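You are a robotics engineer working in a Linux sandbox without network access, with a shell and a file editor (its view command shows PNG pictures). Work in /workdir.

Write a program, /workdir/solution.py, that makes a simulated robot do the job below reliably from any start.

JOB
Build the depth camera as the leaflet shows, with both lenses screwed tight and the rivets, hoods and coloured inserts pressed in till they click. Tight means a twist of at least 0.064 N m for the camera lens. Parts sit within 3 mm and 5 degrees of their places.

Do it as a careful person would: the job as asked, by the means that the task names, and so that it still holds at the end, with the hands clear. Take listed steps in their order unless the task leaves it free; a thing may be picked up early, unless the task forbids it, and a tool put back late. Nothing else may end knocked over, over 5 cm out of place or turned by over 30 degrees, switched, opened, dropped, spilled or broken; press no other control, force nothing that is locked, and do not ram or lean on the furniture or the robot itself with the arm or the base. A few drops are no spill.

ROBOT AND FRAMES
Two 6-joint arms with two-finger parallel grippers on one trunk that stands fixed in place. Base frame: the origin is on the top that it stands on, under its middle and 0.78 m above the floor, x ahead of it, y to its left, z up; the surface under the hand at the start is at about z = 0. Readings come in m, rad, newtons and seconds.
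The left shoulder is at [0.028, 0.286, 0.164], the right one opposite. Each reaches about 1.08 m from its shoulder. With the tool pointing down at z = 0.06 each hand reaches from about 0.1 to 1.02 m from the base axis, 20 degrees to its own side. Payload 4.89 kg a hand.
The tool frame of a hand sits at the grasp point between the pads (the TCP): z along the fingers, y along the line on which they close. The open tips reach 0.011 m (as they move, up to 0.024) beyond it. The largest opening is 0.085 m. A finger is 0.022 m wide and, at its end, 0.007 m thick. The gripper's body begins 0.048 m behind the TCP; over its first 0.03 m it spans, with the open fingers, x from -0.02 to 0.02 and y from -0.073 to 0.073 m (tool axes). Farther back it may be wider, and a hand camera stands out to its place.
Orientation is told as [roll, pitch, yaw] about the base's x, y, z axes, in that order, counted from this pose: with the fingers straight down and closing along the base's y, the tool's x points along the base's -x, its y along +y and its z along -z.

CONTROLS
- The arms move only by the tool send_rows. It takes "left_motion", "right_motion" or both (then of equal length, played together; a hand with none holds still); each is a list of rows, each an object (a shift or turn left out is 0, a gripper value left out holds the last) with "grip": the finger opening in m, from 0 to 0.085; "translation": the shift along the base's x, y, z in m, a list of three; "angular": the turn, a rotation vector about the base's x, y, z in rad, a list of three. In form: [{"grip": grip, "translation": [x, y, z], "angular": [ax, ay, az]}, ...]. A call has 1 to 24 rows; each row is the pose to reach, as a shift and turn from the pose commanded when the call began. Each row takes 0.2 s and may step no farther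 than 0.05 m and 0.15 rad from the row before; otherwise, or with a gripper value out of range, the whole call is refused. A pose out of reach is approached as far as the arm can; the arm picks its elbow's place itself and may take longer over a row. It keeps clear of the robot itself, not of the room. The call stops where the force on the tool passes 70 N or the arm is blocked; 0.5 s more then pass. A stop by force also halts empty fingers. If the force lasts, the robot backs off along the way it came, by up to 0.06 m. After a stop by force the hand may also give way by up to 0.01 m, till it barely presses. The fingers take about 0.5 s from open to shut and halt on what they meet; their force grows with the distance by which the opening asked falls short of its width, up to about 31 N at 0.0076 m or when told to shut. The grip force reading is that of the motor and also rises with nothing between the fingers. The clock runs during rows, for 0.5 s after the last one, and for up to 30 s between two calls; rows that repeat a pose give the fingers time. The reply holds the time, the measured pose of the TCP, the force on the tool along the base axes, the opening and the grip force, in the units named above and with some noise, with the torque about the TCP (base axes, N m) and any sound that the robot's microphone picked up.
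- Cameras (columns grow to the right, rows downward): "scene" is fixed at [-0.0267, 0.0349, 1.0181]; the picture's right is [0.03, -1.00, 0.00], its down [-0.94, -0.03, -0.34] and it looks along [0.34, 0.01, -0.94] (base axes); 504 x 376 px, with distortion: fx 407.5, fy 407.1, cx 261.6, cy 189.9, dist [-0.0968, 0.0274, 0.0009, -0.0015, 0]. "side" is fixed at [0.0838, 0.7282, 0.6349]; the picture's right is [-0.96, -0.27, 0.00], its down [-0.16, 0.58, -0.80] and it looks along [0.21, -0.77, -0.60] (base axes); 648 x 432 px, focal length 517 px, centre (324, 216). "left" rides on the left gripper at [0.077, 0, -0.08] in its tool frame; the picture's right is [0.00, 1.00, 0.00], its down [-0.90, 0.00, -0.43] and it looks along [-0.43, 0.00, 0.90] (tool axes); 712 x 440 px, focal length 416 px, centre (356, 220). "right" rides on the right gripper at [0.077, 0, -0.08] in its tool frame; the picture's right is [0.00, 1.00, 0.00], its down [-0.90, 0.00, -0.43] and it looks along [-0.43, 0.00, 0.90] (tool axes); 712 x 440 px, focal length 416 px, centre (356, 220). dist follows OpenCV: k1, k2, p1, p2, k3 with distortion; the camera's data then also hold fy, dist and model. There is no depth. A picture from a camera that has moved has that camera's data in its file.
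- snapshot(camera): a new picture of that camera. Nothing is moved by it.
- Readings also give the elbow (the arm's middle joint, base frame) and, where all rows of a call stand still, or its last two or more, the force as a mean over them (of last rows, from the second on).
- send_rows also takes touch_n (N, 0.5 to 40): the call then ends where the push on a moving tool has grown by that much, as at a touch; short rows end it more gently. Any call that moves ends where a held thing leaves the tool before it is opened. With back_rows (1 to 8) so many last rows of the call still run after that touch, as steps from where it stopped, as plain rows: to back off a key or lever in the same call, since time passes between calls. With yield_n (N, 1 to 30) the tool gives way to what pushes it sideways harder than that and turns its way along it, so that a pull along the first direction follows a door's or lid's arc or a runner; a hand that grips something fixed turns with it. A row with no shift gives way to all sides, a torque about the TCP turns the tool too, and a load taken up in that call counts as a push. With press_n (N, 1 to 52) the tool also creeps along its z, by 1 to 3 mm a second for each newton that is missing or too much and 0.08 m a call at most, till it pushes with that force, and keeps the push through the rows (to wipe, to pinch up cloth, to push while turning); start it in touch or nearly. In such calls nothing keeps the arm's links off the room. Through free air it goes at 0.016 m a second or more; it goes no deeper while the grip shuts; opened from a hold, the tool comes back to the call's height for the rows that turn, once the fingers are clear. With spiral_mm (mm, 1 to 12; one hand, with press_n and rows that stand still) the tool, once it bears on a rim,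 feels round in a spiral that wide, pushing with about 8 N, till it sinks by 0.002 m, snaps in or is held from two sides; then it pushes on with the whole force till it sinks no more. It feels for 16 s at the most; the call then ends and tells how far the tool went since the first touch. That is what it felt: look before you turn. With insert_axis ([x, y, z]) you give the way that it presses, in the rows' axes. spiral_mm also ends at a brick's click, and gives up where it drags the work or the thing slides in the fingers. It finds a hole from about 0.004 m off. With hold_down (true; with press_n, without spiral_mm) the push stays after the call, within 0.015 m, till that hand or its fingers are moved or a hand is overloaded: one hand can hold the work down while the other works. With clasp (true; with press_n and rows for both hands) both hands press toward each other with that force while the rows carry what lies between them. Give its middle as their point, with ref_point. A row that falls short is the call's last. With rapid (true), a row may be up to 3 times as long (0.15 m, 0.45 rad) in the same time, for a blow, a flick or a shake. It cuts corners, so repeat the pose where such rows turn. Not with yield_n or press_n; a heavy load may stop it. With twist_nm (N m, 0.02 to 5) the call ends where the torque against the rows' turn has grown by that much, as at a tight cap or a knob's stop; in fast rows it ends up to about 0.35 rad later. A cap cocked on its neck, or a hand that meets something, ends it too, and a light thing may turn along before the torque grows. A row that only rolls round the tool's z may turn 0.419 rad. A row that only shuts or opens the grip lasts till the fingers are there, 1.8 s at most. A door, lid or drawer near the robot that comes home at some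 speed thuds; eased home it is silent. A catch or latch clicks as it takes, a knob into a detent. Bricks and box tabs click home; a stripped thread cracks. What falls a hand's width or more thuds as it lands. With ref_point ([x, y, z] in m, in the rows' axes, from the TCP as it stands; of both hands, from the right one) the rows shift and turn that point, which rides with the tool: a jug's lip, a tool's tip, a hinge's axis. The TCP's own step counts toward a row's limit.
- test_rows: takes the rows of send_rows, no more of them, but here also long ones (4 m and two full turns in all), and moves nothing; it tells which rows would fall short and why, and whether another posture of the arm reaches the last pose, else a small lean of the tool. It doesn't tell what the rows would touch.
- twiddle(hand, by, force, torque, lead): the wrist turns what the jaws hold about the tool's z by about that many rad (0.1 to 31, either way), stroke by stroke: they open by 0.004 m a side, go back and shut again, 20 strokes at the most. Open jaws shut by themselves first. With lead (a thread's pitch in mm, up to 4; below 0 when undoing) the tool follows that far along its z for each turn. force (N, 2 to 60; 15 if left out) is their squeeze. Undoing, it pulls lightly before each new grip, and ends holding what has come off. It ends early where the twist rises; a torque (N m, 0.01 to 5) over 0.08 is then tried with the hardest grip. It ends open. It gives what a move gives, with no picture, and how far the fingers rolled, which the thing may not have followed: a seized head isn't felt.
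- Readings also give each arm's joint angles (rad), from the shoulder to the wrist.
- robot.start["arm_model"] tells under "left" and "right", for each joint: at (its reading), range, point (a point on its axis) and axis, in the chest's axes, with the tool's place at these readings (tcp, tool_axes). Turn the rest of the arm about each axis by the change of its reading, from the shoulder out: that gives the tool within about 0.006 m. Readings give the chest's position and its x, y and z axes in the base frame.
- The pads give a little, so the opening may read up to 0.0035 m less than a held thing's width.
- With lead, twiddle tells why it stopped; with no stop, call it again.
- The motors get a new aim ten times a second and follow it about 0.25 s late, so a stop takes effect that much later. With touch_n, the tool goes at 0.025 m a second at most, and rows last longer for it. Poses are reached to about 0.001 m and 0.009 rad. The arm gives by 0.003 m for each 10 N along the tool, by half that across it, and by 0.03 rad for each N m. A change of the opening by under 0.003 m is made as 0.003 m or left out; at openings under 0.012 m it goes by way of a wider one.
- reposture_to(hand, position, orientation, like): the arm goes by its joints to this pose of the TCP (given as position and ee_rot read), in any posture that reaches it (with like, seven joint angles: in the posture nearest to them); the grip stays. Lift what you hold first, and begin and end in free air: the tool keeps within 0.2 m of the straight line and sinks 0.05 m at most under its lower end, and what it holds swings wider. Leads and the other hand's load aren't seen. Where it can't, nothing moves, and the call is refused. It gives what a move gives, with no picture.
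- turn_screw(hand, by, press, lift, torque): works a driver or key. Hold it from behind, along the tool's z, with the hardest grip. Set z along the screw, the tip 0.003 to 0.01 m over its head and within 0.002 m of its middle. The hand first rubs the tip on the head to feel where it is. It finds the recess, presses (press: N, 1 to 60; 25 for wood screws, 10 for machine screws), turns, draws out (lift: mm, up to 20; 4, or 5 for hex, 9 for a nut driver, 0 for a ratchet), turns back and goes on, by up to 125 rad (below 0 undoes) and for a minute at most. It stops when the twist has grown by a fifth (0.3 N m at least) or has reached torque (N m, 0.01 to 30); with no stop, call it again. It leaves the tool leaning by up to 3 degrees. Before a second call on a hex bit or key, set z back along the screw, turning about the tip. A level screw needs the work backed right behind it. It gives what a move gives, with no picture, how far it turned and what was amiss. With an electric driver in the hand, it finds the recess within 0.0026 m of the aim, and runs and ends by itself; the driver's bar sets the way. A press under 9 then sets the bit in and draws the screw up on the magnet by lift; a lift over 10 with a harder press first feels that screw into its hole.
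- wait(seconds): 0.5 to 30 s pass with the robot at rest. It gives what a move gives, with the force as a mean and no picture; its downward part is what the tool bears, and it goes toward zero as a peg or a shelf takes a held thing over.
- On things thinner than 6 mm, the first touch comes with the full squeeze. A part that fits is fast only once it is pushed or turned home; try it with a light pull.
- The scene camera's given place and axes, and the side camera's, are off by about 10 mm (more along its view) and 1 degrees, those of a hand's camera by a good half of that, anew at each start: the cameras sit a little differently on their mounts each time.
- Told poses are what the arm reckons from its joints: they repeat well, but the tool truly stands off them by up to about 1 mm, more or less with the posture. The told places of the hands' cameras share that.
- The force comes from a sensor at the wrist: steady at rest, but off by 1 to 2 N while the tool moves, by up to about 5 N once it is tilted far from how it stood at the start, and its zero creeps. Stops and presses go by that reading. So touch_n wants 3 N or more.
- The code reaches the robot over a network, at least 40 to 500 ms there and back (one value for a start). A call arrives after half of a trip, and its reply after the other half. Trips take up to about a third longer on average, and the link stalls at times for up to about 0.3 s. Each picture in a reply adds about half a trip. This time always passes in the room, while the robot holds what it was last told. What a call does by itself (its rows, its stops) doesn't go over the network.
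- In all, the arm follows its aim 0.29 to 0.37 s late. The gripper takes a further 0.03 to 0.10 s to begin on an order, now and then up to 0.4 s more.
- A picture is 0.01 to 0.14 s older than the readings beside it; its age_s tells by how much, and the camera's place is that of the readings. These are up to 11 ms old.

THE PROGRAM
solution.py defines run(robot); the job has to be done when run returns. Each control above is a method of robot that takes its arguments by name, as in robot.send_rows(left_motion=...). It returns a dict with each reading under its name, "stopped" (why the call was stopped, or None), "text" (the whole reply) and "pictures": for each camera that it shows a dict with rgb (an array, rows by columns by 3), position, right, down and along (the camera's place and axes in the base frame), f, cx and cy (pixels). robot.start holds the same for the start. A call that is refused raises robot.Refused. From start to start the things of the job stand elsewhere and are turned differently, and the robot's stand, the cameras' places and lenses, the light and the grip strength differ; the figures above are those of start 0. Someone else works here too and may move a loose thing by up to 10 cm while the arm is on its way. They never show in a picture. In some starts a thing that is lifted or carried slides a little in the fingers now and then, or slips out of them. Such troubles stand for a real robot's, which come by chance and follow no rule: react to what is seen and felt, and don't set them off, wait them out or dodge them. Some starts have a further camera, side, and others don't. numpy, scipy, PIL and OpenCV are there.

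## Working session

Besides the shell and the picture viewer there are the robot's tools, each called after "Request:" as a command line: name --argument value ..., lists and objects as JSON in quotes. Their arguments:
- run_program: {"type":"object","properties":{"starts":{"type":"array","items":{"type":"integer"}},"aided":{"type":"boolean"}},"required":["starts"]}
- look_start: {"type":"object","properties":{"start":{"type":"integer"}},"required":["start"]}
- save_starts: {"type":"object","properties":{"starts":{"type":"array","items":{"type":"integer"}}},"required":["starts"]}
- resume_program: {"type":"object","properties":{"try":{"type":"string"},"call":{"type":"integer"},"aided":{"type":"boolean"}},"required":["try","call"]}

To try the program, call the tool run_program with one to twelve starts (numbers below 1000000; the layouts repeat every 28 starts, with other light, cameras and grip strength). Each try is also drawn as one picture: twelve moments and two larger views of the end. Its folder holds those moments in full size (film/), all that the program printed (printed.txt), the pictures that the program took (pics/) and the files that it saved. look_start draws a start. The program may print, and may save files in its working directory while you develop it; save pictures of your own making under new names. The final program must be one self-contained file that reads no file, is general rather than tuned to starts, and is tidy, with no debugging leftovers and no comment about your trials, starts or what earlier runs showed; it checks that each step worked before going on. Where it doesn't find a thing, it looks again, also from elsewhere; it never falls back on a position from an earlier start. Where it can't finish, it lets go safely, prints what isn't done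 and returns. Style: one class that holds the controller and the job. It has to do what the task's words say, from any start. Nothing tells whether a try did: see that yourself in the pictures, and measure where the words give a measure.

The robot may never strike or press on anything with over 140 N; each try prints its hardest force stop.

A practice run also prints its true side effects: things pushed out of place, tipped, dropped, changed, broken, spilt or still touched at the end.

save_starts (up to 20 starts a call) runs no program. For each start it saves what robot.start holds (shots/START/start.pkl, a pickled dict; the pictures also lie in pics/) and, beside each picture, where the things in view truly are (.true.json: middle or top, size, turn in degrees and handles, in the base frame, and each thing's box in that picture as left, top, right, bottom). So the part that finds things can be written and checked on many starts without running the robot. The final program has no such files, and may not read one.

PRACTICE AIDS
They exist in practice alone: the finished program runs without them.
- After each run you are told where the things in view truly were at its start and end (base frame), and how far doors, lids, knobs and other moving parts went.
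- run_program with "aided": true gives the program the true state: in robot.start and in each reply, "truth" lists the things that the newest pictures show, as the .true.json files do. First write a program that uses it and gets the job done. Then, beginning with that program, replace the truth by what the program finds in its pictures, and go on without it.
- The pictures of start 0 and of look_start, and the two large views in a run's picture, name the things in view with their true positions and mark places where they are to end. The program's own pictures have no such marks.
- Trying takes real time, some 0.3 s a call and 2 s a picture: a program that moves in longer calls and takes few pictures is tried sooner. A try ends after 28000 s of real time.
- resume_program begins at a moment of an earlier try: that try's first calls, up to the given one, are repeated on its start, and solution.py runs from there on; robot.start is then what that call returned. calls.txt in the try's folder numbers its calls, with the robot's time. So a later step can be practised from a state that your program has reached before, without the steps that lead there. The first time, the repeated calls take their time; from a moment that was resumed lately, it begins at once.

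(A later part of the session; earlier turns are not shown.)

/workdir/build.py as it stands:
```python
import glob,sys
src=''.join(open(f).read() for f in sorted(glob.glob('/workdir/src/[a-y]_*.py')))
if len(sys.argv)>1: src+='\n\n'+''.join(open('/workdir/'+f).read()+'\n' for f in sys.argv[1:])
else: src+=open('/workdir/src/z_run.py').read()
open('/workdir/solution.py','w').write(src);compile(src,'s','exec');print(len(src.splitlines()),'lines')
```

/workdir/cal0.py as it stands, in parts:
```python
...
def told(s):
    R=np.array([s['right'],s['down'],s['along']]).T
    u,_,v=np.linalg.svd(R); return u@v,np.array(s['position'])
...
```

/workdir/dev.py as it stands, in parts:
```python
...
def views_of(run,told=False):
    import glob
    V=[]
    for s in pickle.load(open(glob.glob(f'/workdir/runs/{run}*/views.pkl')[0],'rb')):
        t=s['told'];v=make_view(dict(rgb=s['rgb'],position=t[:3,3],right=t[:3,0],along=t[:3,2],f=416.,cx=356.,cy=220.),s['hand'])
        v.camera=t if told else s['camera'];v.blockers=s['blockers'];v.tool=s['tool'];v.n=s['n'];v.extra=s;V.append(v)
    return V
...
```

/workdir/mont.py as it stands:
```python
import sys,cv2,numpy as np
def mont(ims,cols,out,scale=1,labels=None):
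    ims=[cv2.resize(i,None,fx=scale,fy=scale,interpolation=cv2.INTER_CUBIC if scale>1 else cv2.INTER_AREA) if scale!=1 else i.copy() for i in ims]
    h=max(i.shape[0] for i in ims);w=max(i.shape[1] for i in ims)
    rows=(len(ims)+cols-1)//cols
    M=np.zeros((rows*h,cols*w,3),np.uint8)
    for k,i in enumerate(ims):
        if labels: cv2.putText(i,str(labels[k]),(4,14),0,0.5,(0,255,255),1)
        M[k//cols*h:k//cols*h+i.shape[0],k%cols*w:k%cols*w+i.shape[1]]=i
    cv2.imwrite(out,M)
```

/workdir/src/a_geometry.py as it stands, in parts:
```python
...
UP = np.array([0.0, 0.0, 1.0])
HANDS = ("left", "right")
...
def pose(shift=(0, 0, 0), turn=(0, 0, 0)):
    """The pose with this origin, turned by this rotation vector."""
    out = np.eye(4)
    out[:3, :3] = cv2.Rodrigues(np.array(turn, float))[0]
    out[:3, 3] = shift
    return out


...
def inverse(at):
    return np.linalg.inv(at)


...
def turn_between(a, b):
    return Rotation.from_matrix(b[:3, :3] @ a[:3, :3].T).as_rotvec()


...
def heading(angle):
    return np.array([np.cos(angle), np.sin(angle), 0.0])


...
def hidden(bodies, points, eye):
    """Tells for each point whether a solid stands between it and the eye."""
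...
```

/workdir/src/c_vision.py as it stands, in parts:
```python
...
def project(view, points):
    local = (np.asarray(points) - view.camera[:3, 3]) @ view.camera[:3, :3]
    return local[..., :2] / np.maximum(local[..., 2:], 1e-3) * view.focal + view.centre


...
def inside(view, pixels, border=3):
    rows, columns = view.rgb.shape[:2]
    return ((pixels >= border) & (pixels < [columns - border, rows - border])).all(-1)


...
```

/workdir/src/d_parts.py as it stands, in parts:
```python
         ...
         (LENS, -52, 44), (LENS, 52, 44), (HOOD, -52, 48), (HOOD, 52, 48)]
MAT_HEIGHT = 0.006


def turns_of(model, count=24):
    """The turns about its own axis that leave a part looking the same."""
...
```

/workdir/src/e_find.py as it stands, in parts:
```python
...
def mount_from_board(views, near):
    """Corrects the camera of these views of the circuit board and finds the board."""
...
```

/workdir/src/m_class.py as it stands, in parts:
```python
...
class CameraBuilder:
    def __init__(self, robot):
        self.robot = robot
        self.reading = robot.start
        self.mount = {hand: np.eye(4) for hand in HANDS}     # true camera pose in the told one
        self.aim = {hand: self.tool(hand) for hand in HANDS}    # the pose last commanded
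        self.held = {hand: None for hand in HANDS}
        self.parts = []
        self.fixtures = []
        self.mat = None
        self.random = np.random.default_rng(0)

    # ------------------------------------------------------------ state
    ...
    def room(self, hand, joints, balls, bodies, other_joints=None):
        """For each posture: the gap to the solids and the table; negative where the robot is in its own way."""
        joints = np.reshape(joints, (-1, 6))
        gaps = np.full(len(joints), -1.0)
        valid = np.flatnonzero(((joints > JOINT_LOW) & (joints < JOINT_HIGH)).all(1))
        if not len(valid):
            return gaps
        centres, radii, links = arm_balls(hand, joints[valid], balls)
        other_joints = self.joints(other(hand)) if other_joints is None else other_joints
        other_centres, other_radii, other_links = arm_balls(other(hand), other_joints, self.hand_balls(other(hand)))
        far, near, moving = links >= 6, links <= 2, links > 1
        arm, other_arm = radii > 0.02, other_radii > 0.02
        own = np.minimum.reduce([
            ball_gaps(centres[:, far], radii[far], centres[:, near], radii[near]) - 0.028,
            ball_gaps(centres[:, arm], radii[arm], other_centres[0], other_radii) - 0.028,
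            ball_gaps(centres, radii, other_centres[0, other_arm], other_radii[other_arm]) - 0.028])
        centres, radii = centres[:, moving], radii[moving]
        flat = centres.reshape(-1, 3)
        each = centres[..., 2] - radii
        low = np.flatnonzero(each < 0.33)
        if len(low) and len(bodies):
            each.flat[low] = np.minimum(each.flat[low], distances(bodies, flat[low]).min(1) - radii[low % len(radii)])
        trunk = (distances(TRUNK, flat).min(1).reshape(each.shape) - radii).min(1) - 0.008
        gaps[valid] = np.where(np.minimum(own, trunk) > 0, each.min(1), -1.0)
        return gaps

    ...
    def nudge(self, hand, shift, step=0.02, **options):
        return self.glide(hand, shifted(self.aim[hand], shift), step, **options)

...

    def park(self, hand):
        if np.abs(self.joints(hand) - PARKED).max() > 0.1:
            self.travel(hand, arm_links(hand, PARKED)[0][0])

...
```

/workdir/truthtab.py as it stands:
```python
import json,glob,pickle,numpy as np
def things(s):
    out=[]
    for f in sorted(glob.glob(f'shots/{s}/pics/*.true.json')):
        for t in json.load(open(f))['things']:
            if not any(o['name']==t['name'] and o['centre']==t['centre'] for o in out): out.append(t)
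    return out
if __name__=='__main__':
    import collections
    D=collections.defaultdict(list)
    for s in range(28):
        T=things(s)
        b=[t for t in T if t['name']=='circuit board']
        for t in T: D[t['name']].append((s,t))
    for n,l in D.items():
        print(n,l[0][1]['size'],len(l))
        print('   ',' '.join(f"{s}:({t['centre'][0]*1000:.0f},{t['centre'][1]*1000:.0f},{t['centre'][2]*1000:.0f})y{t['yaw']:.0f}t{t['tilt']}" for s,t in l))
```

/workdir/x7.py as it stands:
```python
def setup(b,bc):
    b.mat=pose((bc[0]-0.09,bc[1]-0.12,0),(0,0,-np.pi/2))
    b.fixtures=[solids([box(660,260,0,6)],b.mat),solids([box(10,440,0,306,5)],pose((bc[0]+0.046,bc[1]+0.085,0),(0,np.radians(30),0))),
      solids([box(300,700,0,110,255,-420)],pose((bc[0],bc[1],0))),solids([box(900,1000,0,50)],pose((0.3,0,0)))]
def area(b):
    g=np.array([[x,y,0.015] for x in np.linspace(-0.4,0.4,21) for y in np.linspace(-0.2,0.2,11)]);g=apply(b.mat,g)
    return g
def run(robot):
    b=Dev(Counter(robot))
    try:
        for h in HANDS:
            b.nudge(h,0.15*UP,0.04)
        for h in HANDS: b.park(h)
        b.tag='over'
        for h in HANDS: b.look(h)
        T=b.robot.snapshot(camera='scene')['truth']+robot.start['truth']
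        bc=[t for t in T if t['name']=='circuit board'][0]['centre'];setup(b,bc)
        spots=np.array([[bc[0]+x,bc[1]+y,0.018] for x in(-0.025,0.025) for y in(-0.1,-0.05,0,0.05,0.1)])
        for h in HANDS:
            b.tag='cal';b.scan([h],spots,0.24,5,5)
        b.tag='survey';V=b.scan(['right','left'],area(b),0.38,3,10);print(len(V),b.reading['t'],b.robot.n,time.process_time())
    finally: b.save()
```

View /workdir/view/a.png

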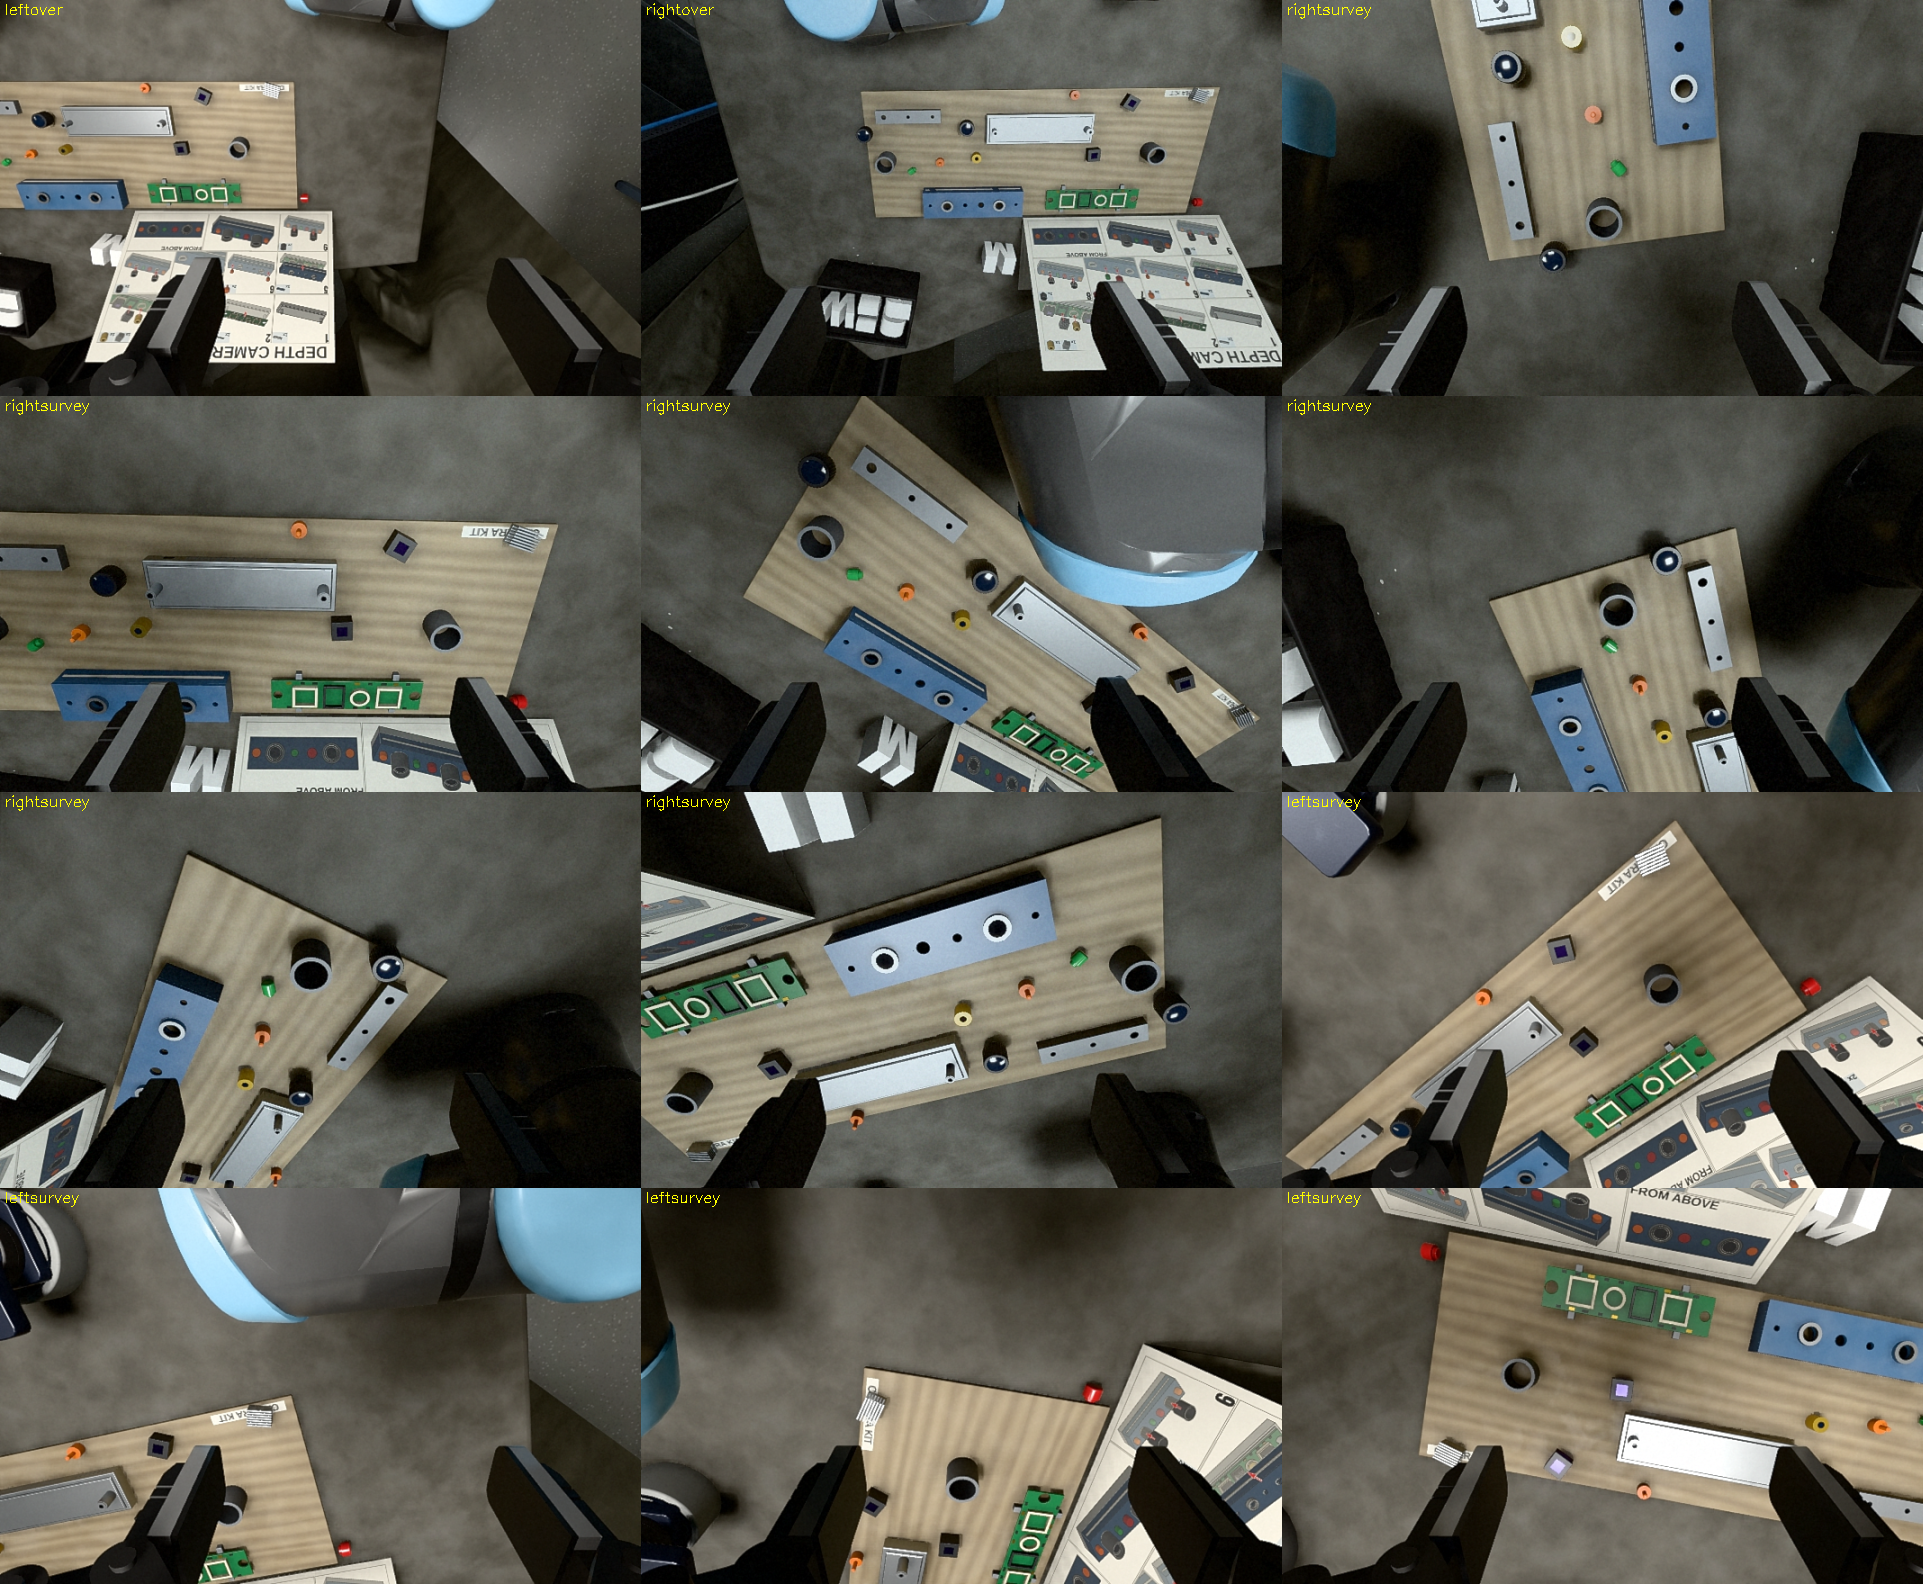

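```bash
cd /workdir; python - <<'E'
s=open('src/m_class.py').read()
s=s.replace("""        each = centres[..., 2] - radii
        low = np.flatnonzero(each < 0.33)
""","""        low = np.flatnonzero(centres[..., 2] - radii < 0.33)
        each = np.minimum.reduce([centres[..., 2], self.far_side - centres[..., 0], SIDE_ROOM - np.abs(centres[..., 1])]) - radii
""")
s=s.replace("        self.mat = None\n","        self.mat = None\n        self.far_side = 0.6\n")
s=s.replace('''    def park(self, hand):''','''    def withdraw(self, hand):
        """Draws a hand back toward the robot, just above the height of the leaflet, and parks it."""
        x, _, z = self.aim[hand][:3, 3]
        self.nudge(hand, max(0, LEAFLET_TOP + 0.032 - z) * UP)
        self.nudge(hand, [min(0, 0.33 - x), 0, 0], 0.035)

    def park(self, hand):''')
open('src/m_class.py','w').write(s)
open('src/d_parts.py','a').write('')
s=open('src/d_parts.py').read()
s=s.replace("MAT_HEIGHT = 0.006\n","MAT_HEIGHT = 0.006\nLEAFLET_TOP = 0.265\nSIDE_ROOM = 0.72\n")
open('src/d_parts.py','w').write(s)
s=open('x7.py').read()
s=s.replace("b.nudge(h,0.15*UP,0.04)","b.withdraw(h)").replace("    b.fixtures=[","    b.far_side=b.mat[0,3]+0.29\n    b.fixtures=[")
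s=s.replace("np.linspace(-0.4,0.4,21) for y in np.linspace(-0.2,0.2,11)","np.linspace(-0.38,0.38,20) for y in np.linspace(-0.18,0.18,10)").replace("0.38,3,10","0.36,3,9")
open('x7.py','w').write(s)
E
python build.py xbase.py x7.py
```

```text
1044 lines
```

Request:
run_program --starts '[1,5,9,11,13,16,18,23]' --aided true

```text
start 1: the program ran to its end; ended at 105 s after 54 calls; force stops 0; side effects: none; picture: runs/026_start1/film.png
truly, at the start (base frame, m): camera back middle [0.154, 0.029, 0.026], turned -112.0 degrees; circuit board middle [0.382, 0.002, 0.018], turned -90.0 degrees; image sensor middle [0.392, 0.129, 0.015], turned 160.0 degrees; image sensor middle [0.297, 0.008, 0.015], turned -114.0 degrees; dot projector middle [0.163, -0.1, 0.015], turned 82.0 degrees; heat sink middle [0.3, -0.085, 0.015], turned 61.0 degrees; camera cover middle [0.384, -0.21, 0.023], turned 91.0 degrees; push rivet middle [0.187, -0.259, 0.019], turned -17.0 degrees; camera lens middle [0.171, -0.323, 0.021], turned -63.0 degrees; lens hood middle [0.291, 0.194, 0.023], turned 88.0 degrees; push rivet middle [0.121, -0.173, 0.008], turned 31.0 degrees; camera lens middle [0.398, -0.353, 0.021], turned 75.0 degrees; lens hood middle [0.423, -0.449, 0.02], turned -96.0 degrees; projector window middle [0.179, 0.207, 0.014], turned 142.0 degrees; camera leaflet middle [0.525, 0.075, 0.133], turned -90.0 degrees; letter r middle [0.591, -0.404, 0.072], turned -101.0 degrees
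truly, at the end (base frame, m): camera back middle [0.154, 0.029, 0.026], turned -112.0 degrees; circuit board middle [0.382, 0.002, 0.018], turned -90.0 degrees; image sensor middle [0.392, 0.129, 0.015], turned 160.0 degrees; image sensor middle [0.297, 0.008, 0.015], turned -114.0 degrees; dot projector middle [0.163, -0.1, 0.015], turned 82.0 degrees; heat sink middle [0.3, -0.085, 0.015], turned 61.0 degrees; camera cover middle [0.384, -0.21, 0.023], turned 91.0 degrees; push rivet middle [0.187, -0.259, 0.019], turned -17.0 degrees; camera lens middle [0.171, -0.323, 0.021], turned -63.0 degrees; lens hood middle [0.291, 0.194, 0.023], turned 88.0 degrees; push rivet middle [0.121, -0.173, 0.008], turned 31.0 degrees; camera lens middle [0.398, -0.353, 0.021], turned 75.0 degrees; lens hood middle [0.423, -0.449, 0.02], turned -96.0 degrees; projector window middle [0.179, 0.207, 0.014], turned 142.0 degrees; status lens middle [0.345, -0.414, 0.012], turned 24.0 degrees; camera leaflet middle [0.525, 0.075, 0.133], turned -90.0 degrees
9 104.4 54 4.204998609

start 5: the program ran to its end; ended at 115 s after 54 calls; force stops 0; side effects: none; picture: runs/026_start5/film.png
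truly, at the start (base frame, m): camera back middle [0.215, 0.197, 0.026], turned 0.0 degrees; circuit board middle [0.382, 0.202, 0.018], turned -90.0 degrees; image sensor middle [0.31, 0.26, 0.015], turned -52.0 degrees; image sensor middle [0.156, 0.279, 0.013], turned -155.0 degrees; dot projector middle [0.263, 0.072, 0.015], turned -161.0 degrees; heat sink middle [0.322, 0.337, 0.015], turned -174.0 degrees; camera cover middle [0.36, -0.179, 0.023], turned 95.0 degrees; push rivet middle [0.113, -0.024, 0.008], turned 5.0 degrees; camera lens middle [0.171, -0.111, 0.021], turned 158.0 degrees; lens hood middle [0.211, 0.372, 0.023], turned 140.0 degrees; push rivet middle [0.11, 0.016, 0.008], turned 1.0 degrees; camera lens middle [0.223, -0.079, 0.021], turned 79.0 degrees; lens hood middle [0.265, 0.123, 0.023], turned -116.0 degrees; projector window middle [0.314, 0.077, 0.014], turned 164.0 degrees; status lens middle [0.25, 0.004, 0.012], turned -89.0 degrees; letter m middle [0.511, 0.012, 0.03], turned -98.0 degrees
truly, at the end (base frame, m): camera back middle [0.215, 0.197, 0.026], turned 0.0 degrees; circuit board middle [0.382, 0.202, 0.018], turned -90.0 degrees; image sensor middle [0.31, 0.26, 0.015], turned -52.0 degrees; image sensor middle [0.156, 0.279, 0.013], turned -155.0 degrees; dot projector middle [0.263, 0.072, 0.015], turned -161.0 degrees; heat sink middle [0.322, 0.337, 0.015], turned -174.0 degrees; camera cover middle [0.36, -0.179, 0.023], turned 95.0 degrees; push rivet middle [0.113, -0.024, 0.008], turned 5.0 degrees; camera lens middle [0.171, -0.111, 0.021], turned 158.0 degrees; lens hood middle [0.211, 0.372, 0.023], turned 140.0 degrees; push rivet middle [0.11, 0.016, 0.008], turned 1.0 degrees; camera lens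 middle [0.223, -0.079, 0.021], turned 79.0 degrees; lens hood middle [0.265, 0.123, 0.023], turned -116.0 degrees; projector window middle [0.314, 0.077, 0.014], turned 164.0 degrees; status lens middle [0.25, 0.004, 0.012], turned -89.0 degrees; camera leaflet middle [0.525, 0.275, 0.133], turned -90.0 degrees
9 114.1 54 4.188700044

start 9: the program ran to its end; ended at 102 s after 54 calls; force stops 0; side effects: none; picture: runs/026_start9/film.png
truly, at the start (base frame, m): camera back middle [0.223, -0.046, 0.026], turned -172.0 degrees; circuit board middle [0.382, 0.152, 0.018], turned -90.0 degrees; image sensor middle [0.223, 0.182, 0.015], turned 61.0 degrees; image sensor middle [0.145, 0.116, 0.009], turned -170.0 degrees; dot projector middle [0.303, 0.023, 0.015], turned 70.0 degrees; heat sink middle [0.317, 0.195, 0.015], turned -70.0 degrees; camera cover middle [0.382, -0.093, 0.023], turned -90.0 degrees; push rivet middle [0.306, 0.13, 0.019], turned 60.0 degrees; camera lens middle [0.309, -0.15, 0.021], turned 47.0 degrees; lens hood middle [0.173, 0.328, 0.023], turned 19.0 degrees; push rivet middle [0.236, -0.126, 0.019], turned 119.0 degrees; camera lens middle [0.447, -0.238, 0.014], turned -91.0 degrees; lens hood middle [0.298, -0.266, 0.023], turned -136.0 degrees; projector window middle [0.22, 0.342, 0.014], turned 71.0 degrees; status lens middle [0.168, -0.218, 0.012], turned -143.0 degrees; letter r middle [0.591, -0.254, 0.072], turned -101.0 degrees
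truly, at the end (base frame, m): camera back middle [0.223, -0.046, 0.026], turned -172.0 degrees; circuit board middle [0.382, 0.152, 0.018], turned -90.0 degrees; image sensor middle [0.223, 0.182, 0.015], turned 61.0 degrees; image sensor middle [0.145, 0.116, 0.009], turned -170.0 degrees; dot projector middle [0.303, 0.023, 0.015], turned 70.0 degrees; heat sink middle [0.317, 0.195, 0.015], turned -70.0 degrees; camera cover middle [0.382, -0.093, 0.023], turned -90.0 degrees; push rivet middle [0.306, 0.13, 0.019], turned 60.0 degrees; camera lens middle [0.309, -0.15, 0.021], turned 47.0 degrees; lens hood middle [0.173, 0.328, 0.023], turned 19.0 degrees; push rivet middle [0.236, -0.126, 0.019], turned 119.0 degrees; camera lens middle [0.447, -0.238, 0.014], turned -91.0 degrees; lens hood middle [0.298, -0.266, 0.023], turned -136.0 degrees; projector window middle [0.22, 0.342, 0.014], turned 71.0 degrees; status lens middle [0.168, -0.218, 0.012], turned -143.0 degrees; camera leaflet middle [0.525, 0.225, 0.133], turned -90.0 degrees
9 101.4 54 4.305304388

start 11: the program ran to its end; ended at 97 s after 55 calls; force stops 0; side effects: none; picture: runs/026_start11/film.png
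truly, at the start (base frame, m): camera back middle [0.1, 0.143, 0.025], turned 89.0 degrees; circuit board middle [0.328, 0.135, 0.018], turned -90.0 degrees; image sensor middle [0.261, 0.066, 0.015], turned -177.0 degrees; image sensor middle [0.169, 0.327, 0.015], turned 25.0 degrees; dot projector middle [0.236, -0.085, 0.015], turned 138.0 degrees; heat sink middle [0.269, 0.356, 0.012], turned 156.0 degrees; camera cover middle [0.326, -0.11, 0.023], turned -90.0 degrees; push rivet middle [0.192, -0.255, 0.014], turned 113.0 degrees; camera lens middle [0.16, -0.129, 0.021], turned -168.0 degrees; lens hood middle [0.203, 0.252, 0.023], turned -172.0 degrees; push rivet middle [0.216, -0.137, 0.014], turned -172.0 degrees; camera lens middle [0.378, -0.2, 0.015], turned 2.0 degrees; lens hood middle [0.336, -0.306, 0.023], turned 116.0 degrees; projector window middle [0.282, 0.304, 0.014], turned -70.0 degrees; status lens middle [0.125, -0.291, 0.012], turned 50.0 degrees; letter m middle [0.461, -0.038, 0.03], turned -98.0 degrees
truly, at the end (base frame, m): camera back middle [0.1, 0.143, 0.025], turned 89.0 degrees; circuit board middle [0.328, 0.135, 0.018], turned -90.0 degrees; image sensor middle [0.261, 0.066, 0.015], turned -177.0 degrees; image sensor middle [0.169, 0.327, 0.015], turned 25.0 degrees; dot projector middle [0.236, -0.085, 0.015], turned 138.0 degrees; heat sink middle [0.269, 0.356, 0.012], turned 156.0 degrees; camera cover middle [0.326, -0.11, 0.023], turned -90.0 degrees; push rivet middle [0.192, -0.255, 0.014], turned 113.0 degrees; camera lens middle [0.16, -0.129, 0.021], turned -168.0 degrees; lens hood middle [0.203, 0.252, 0.023], turned -172.0 degrees; push rivet middle [0.216, -0.137, 0.014], turned -172.0 degrees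; camera lens middle [0.378, -0.2, 0.015], turned 2.0 degrees; lens hood middle [0.336, -0.306, 0.023], turned 116.0 degrees; projector window middle [0.282, 0.304, 0.014], turned -70.0 degrees; status lens middle [0.125, -0.291, 0.012], turned 50.0 degrees; camera leaflet middle [0.475, 0.225, 0.133], turned -90.0 degrees
9 97.0 55 3.984386555

start 13: the program ran to its end; ended at 101 s after 54 calls; force stops 0; side effects: none; picture: runs/026_start13/film.png
truly, at the start (base frame, m): camera back middle [0.269, -0.032, 0.027], turned -87.0 degrees; circuit board middle [0.382, 0.152, 0.018], turned -90.0 degrees; image sensor middle [0.229, 0.226, 0.015], turned -166.0 degrees; image sensor middle [0.33, 0.174, 0.015], turned 4.0 degrees; dot projector middle [0.297, 0.104, 0.015], turned 61.0 degrees; heat sink middle [0.178, 0.366, 0.014], turned 25.0 degrees; camera cover middle [0.382, -0.093, 0.023], turned -90.0 degrees; push rivet middle [0.126, -0.089, 0.008], turned 128.0 degrees; camera lens middle [0.233, -0.33, 0.014], turned -1.0 degrees; lens hood middle [0.365, 0.277, 0.023], turned 87.0 degrees; push rivet middle [0.188, -0.324, 0.008], turned 151.0 degrees; camera lens middle [0.192, 0.068, 0.021], turned 145.0 degrees; lens hood middle [0.403, -0.274, 0.023], turned 19.0 degrees; projector window middle [0.172, 0.224, 0.014], turned 175.0 degrees; status lens middle [0.293, -0.273, 0.012], turned -154.0 degrees; camera leaflet middle [0.525, 0.225, 0.133], turned -90.0 degrees
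truly, at the end (base frame, m): camera back middle [0.269, -0.032, 0.027], turned -87.0 degrees; circuit board middle [0.382, 0.152, 0.018], turned -90.0 degrees; image sensor middle [0.229, 0.226, 0.015], turned -166.0 degrees; image sensor middle [0.33, 0.174, 0.015], turned 4.0 degrees; dot projector middle [0.297, 0.104, 0.015], turned 61.0 degrees; heat sink middle [0.178, 0.366, 0.014], turned 25.0 degrees; camera cover middle [0.382, -0.093, 0.023], turned -90.0 degrees; push rivet middle [0.126, -0.089, 0.008], turned 128.0 degrees; camera lens middle [0.233, -0.33, 0.014], turned -1.0 degrees; lens hood middle [0.365, 0.277, 0.023], turned 87.0 degrees; push rivet middle [0.188, -0.324, 0.008], turned 151.0 degrees; camera lens middle [0.192, 0.068, 0.021], turned 145.0 degrees; lens hood middle [0.403, -0.274, 0.023], turned 19.0 degrees; projector window middle [0.172, 0.224, 0.014], turned 175.0 degrees; status lens middle [0.293, -0.273, 0.012], turned -154.0 degrees; camera leaflet middle [0.525, 0.225, 0.133], turned -90.0 degrees
9 100.9 54 4.284568508

start 16: the program ran to its end; ended at 105 s after 54 calls; force stops 0; side effects: none; picture: runs/026_start16/film.png
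truly, at the start (base frame, m): camera back middle [0.232, 0.032, 0.027], turned -90.0 degrees; circuit board middle [0.382, 0.152, 0.018], turned -90.0 degrees; image sensor middle [0.223, 0.309, 0.015], turned 50.0 degrees; image sensor middle [0.263, 0.37, 0.013], turned -14.0 degrees; dot projector middle [0.164, 0.024, 0.015], turned 159.0 degrees; heat sink middle [0.308, 0.267, 0.015], turned 122.0 degrees; camera cover middle [0.424, -0.121, 0.023], turned 102.0 degrees; push rivet middle [0.187, -0.318, 0.008], turned 1.0 degrees; camera lens middle [0.285, -0.108, 0.021], turned -24.0 degrees; lens hood middle [0.155, 0.094, 0.022], turned 133.0 degrees; push rivet middle [0.275, -0.249, 0.019], turned 7.0 degrees; camera lens middle [0.21, -0.095, 0.021], turned 92.0 degrees; lens hood middle [0.313, -0.292, 0.023], turned -77.0 degrees; projector window middle [0.315, 0.115, 0.014], turned -2.0 degrees; status lens middle [0.308, -0.188, 0.012], turned 58.0 degrees; camera leaflet middle [0.525, 0.225, 0.133], turned -90.0 degrees
truly, at the end (base frame, m): camera back middle [0.232, 0.032, 0.027], turned -90.0 degrees; circuit board middle [0.382, 0.152, 0.018], turned -90.0 degrees; image sensor middle [0.223, 0.309, 0.015], turned 50.0 degrees; image sensor middle [0.263, 0.37, 0.013], turned -14.0 degrees; dot projector middle [0.164, 0.024, 0.015], turned 159.0 degrees; heat sink middle [0.308, 0.267, 0.015], turned 122.0 degrees; camera cover middle [0.424, -0.121, 0.023], turned 102.0 degrees; push rivet middle [0.187, -0.318, 0.008], turned 1.0 degrees; camera lens middle [0.285, -0.108, 0.021], turned -24.0 degrees; lens hood middle [0.155, 0.094, 0.022], turned 133.0 degrees; push rivet middle [0.275, -0.249, 0.019], turned 7.0 degrees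; camera lens middle [0.21, -0.095, 0.021], turned 92.0 degrees; lens hood middle [0.313, -0.292, 0.023], turned -77.0 degrees; projector window middle [0.315, 0.115, 0.014], turned -2.0 degrees; status lens middle [0.308, -0.188, 0.012], turned 58.0 degrees; camera leaflet middle [0.525, 0.225, 0.133], turned -90.0 degrees
9 104.8 54 4.542913346

start 18: the program ran to its end; ended at 110 s after 53 calls; force stops 0; side effects: none; picture: runs/026_start18/film.png
truly, at the start (base frame, m): camera back middle [0.216, -0.11, 0.026], turned 172.0 degrees; circuit board middle [0.426, 0.102, 0.018], turned -91.0 degrees; image sensor middle [0.369, 0.215, 0.015], turned 115.0 degrees; image sensor middle [0.309, 0.287, 0.015], turned 28.0 degrees; dot projector middle [0.217, 0.047, 0.015], turned -91.0 degrees; heat sink middle [0.343, 0.143, 0.015], turned -126.0 degrees; camera cover middle [0.424, -0.143, 0.023], turned -91.0 degrees; push rivet middle [0.391, 0.082, 0.019], turned -8.0 degrees; camera lens middle [0.18, -0.199, 0.014], turned -89.0 degrees; lens hood middle [0.434, 0.264, 0.023], turned 153.0 degrees; push rivet middle [0.446, -0.36, 0.013], turned -96.0 degrees; camera lens middle [0.287, -0.372, 0.014], turned 0.0 degrees; lens hood middle [0.341, -0.272, 0.023], turned -62.0 degrees; projector window middle [0.227, 0.165, 0.014], turned 48.0 degrees; status lens middle [0.458, -0.31, 0.012], turned -81.0 degrees; letter r middle [0.641, -0.304, 0.072], turned -101.0 degrees
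truly, at the end (base frame, m): camera back middle [0.216, -0.11, 0.026], turned 172.0 degrees; circuit board middle [0.426, 0.102, 0.018], turned -91.0 degrees; image sensor middle [0.369, 0.215, 0.015], turned 115.0 degrees; image sensor middle [0.309, 0.287, 0.015], turned 28.0 degrees; dot projector middle [0.217, 0.047, 0.015], turned -91.0 degrees; heat sink middle [0.343, 0.143, 0.015], turned -126.0 degrees; camera cover middle [0.424, -0.143, 0.023], turned -91.0 degrees; push rivet middle [0.391, 0.082, 0.019], turned -8.0 degrees; camera lens middle [0.18, -0.199, 0.014], turned -89.0 degrees; lens hood middle [0.434, 0.264, 0.023], turned 153.0 degrees; push rivet middle [0.446, -0.36, 0.013], turned -96.0 degrees; camera lens middle [0.287, -0.372, 0.014], turned 0.0 degrees; lens hood middle [0.341, -0.272, 0.023], turned -62.0 degrees; projector window middle [0.227, 0.165, 0.014], turned 48.0 degrees; status lens middle [0.458, -0.31, 0.012], turned -81.0 degrees; camera leaflet middle [0.575, 0.175, 0.133], turned -90.0 degrees
9 109.7 53 4.1659384

start 23: the program ran to its end; ended at 101 s after 52 calls; force stops 0; side effects: none; picture: runs/026_start23/film.png
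truly, at the start (base frame, m): camera back middle [0.294, -0.043, 0.027], turned 91.0 degrees; circuit board middle [0.382, 0.052, 0.018], turned -90.0 degrees; image sensor middle [0.301, 0.14, 0.015], turned 110.0 degrees; image sensor middle [0.212, -0.143, 0.015], turned 164.0 degrees; dot projector middle [0.172, -0.015, 0.015], turned 9.0 degrees; heat sink middle [0.158, 0.041, 0.014], turned 100.0 degrees; camera cover middle [0.382, -0.193, 0.023], turned -90.0 degrees; push rivet middle [0.377, -0.348, 0.019], turned 162.0 degrees; camera lens middle [0.153, -0.151, 0.015], turned 29.0 degrees; lens hood middle [0.202, 0.249, 0.023], turned 102.0 degrees; push rivet middle [0.267, -0.37, 0.019], turned 52.0 degrees; camera lens middle [0.333, -0.425, 0.014], turned 0.0 degrees; lens hood middle [0.277, -0.202, 0.023], turned 164.0 degrees; projector window middle [0.349, 0.276, 0.009], turned 3.0 degrees; status lens middle [0.317, -0.263, 0.012], turned -174.0 degrees; letter r middle [0.591, -0.354, 0.072], turned -101.0 degrees
truly, at the end (base frame, m): camera back middle [0.294, -0.043, 0.027], turned 91.0 degrees; circuit board middle [0.382, 0.052, 0.018], turned -90.0 degrees; image sensor middle [0.301, 0.14, 0.015], turned 110.0 degrees; image sensor middle [0.212, -0.143, 0.015], turned 164.0 degrees; dot projector middle [0.172, -0.015, 0.015], turned 9.0 degrees; heat sink middle [0.158, 0.041, 0.014], turned 100.0 degrees; camera cover middle [0.382, -0.193, 0.023], turned -90.0 degrees; push rivet middle [0.377, -0.348, 0.019], turned 162.0 degrees; camera lens middle [0.153, -0.151, 0.015], turned 29.0 degrees; lens hood middle [0.202, 0.249, 0.023], turned 102.0 degrees; push rivet middle [0.267, -0.37, 0.019], turned 52.0 degrees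; camera lens middle [0.333, -0.425, 0.014], turned 0.0 degrees; lens hood middle [0.277, -0.202, 0.023], turned 164.0 degrees; projector window middle [0.349, 0.276, 0.009], turned 3.0 degrees; status lens middle [0.317, -0.263, 0.012], turned -174.0 degrees; camera leaflet middle [0.525, 0.125, 0.133], turned -90.0 degrees
9 100.6 52 5.205532864
```

```bash
cd /workdir; cat > t.py <<'E'
from dev import *
from truthtab import things
import os
RUNS=sorted(os.path.basename(os.path.dirname(f)) for f in glob.glob('runs/02[46]*/views.pkl') if '024_start1' not in f)
cols={'push rivet':(0,140,255),'projector window':(0,0,255),'status lens':(0,255,0),'dot projector':(0,255,255),'camera cover':(255,100,0),'circuit board':(0,130,0),'camera back':(255,255,255),'heat sink':(180,180,180),'image sensor':(255,0,200),'camera lens':(120,60,60),'lens hood':(90,90,90),'mat':(120,180,220),'table':(60,90,90),'leaflet':(200,255,200)}
A=np.zeros((800,800,3),'u1');B=A.copy();M={}
for r in RUNS:
    s=int(r.split('start')[1]);T=things(s);V=views_of(r+'/../'+r[:3]+'_start%d'%s if 0 else r+'/.')
    b=np.array([t for t in T if t['name']=='circuit board'][0]['centre'])
    for h in HANDS:
        C=[v for v in V if v.extra['tag']=='cal' and v.hand==h]
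        f=mount_from_board(C,pose(b-[0,0,0.004],(0,0,-np.pi/2)));m=inverse(C[0].told)@C[0].camera;M[r,h]=m
        print(r,h,len(C),'%.2f'%f.share,f.at[:3,3]*1e3-b*1e3,f.at[:3,2]*1e3,m[:3,3]*1e3,turn_between(np.eye(4),m)*1e3)
        for v in V:
            if v.hand==h: v.camera=v.told@m
    T=T+[dict(name='mat',centre=b+[x,y,-0.012],n=1) for x,y in((-0.03,-0.11),(-0.05,0.05),(-0.12,0.15))]+[dict(name='table',centre=b+[x,y,-0.018]) for x,y in((0.1,-0.3),(-0.26,0.12),(-0.1,0.26))]+[dict(name='leaflet',centre=b+[0.185,-0.07,0.23])]
    for v in V:
        if v.extra['tag']=='cal': continue
        for t in T:
            if t['name'] not in cols: continue
            p=np.array(t['centre'],float)
            if t['name']=='camera cover': p=p+heading(np.radians(t['yaw']))*0.072+0.012*UP
            c=project(v,p)
            if not inside(v,c,10) or hidden(v.blockers,p[None]+[[0,0,0],[.01,0,0],[-.01,0,0],[0,.01,0],[0,-.01,0]],v.camera[:3,3]).any(): continue
            r_,g,bl=np.median(v.tone[int(c[1])-3:int(c[1])+4,int(c[0])-3:int(c[0])+4].reshape(-1,3),0)
            cv2.circle(A,(int(400+(r_-g)*250),int(400-(bl-g)*250)),2,cols[t['name']],-1)
            cv2.circle(B,(int(400+(r_-bl)*250),int(800-(g-3.2)*320)),2,cols[t['name']],-1)
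pickle.dump(M,open('mounts.pkl','wb'))
for im in(A,B):
    for k in range(0,800,50): im[k,::5]=100;im[::5,k]=100
    im[400,::2]=200;im[::2,400]=200
mont([A,B],2,'view/a.png')
E
sed -i "s#glob.glob(f'/workdir/runs/{run}\*/views.pkl')\[0\]#(glob.glob(f'/workdir/runs/{run}/views.pkl')+glob.glob(f'/workdir/runs/{run}*/views.pkl'))[0]#" dev.py; sed -i "s#V=views_of(r+.*#V=views_of(r)#" t.py; python t.py
```

```text
024_start0 left 5 0.83 [ 0.06  0.29 -3.58] [   1.29    0.2  1000.  ] [-0.75  0.31 11.83] [3.69 6.86 1.94]
024_start0 right 5 0.82 [-0.16 -0.44 -3.95] [  -0.76   -2.1  1000.  ] [ 4.79  2.62 -5.43] [3.41 0.8  8.4 ]
024_start2 left 5 0.82 [-0.37 -0.7  -2.84] [  -0.99    0.17 1000.  ] [ 1.81 -2.93 -7.9 ] [ 0.76 -3.75  0.41]
024_start2 right 5 0.80 [ 0.26  0.49 -3.75] [ -5.2   -2.51 999.98] [ -6.27  -2.32 -16.38] [-14.96   4.76   5.48]
024_start3 left 5 0.84 [-0.77 -0.28 -3.81] [  -0.17    0.25 1000.  ] [-11.74   3.58  -4.33] [-3.05 -1.25 -3.06]
024_start3 right 5 0.80 [ 1.42  0.62 -4.53] [ -4.72  -2.26 999.99] [-0.12 -2.89 -2.86] [ 8.35 10.56  7.62]
026_start1 left 5 0.78 [-0.11  0.42 -4.49] [  3.59  -1.84 999.99] [-0.99 -0.45  2.92] [8.3  8.22 6.35]
026_start1 right 5 0.79 [-0.6  -0.32 -4.58] [   0.23   -0.23 1000.  ] [ -4.62 -10.47  -2.  ] [-4.68  2.19  6.52]
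026_start11 left 5 0.82 [ 0.12  0.67 -4.2 ] [  -0.12   -0.57 1000.  ] [ 0.98 -7.87  7.14] [-9.48  4.59 -3.57]
026_start11 right 5 0.85 [-0.8  -0.05 -4.31] [   1.14   -1.52 1000.  ] [-7.62 -1.67 -1.71] [ -2.79   4.44 -12.37]
026_start13 left 5 0.84 [-1.69 -0.26 -4.3 ] [   1.76    0.8  1000.  ] [-1.96 -1.39 -0.72] [10.02  6.63  4.9 ]
026_start13 right 5 0.84 [ 0.83 -0.14 -3.93] [ -4.13  -1.25 999.99] [-6.65 -3.12  1.28] [-9.48  2.07  2.65]
026_start16 left 5 0.82 [ 0.32 -0.67 -3.8 ] [  -1.01    1.1  1000.  ] [ 0.22  4.1  -4.21] [  3.79  -1.86 -12.32]
026_start16 right 5 0.82 [ 0.24  0.33 -3.85] [ -1.91  -3.14 999.99] [ 5.26 -3.67 -0.25] [-2.8   7.92 -8.5 ]
026_start18 left 5 0.84 [ 1.    0.97 -4.32] [  -1.88   -2.42 1000.  ] [-0.79  0.62 -5.76] [-6.65 -1.27 -2.21]
026_start18 right 5 0.82 [ 0.5  -0.41 -3.45] [ -4.36  -2.48 999.99] [ -0.74  -0.55 -11.38] [-3.87 -3.35  0.58]
026_start23 left 5 0.82 [-0.73 -0.11 -3.62] [  -1.91    1.26 1000.  ] [-0.73  3.9  -4.76] [2.22 2.65 3.21]
026_start23 right 5 0.81 [ 0.35  0.1  -5.66] [ -4.45  -0.24 999.99] [-2.57  3.96  3.24] [-6.19 14.19  0.54]
026_start5 left 5 0.83 [ 0.97 -0.16 -4.09] [  -2.12   -0.11 1000.  ] [ 0.12 -3.48  4.26] [-3.7  -0.02  2.56]
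026_start5 right 5 0.78 [-0.72 -0.48 -4.25] [ -0.43  -3.23 999.99] [ 3.89  3.87 -4.83] [19.46 -1.15  5.22]
026_start9 left 5 0.81 [-0.67  0.18 -3.89] [  -1.88   -0.01 1000.  ] [-7.44  6.44 -7.27] [-2.   -5.43 -0.06]
026_start9 right 5 0.83 [ 0.32  0.54 -4.84] [   0.79   -1.22 1000.  ] [-4.34  1.28  6.56] [  6.89 -10.54  -6.59]
```

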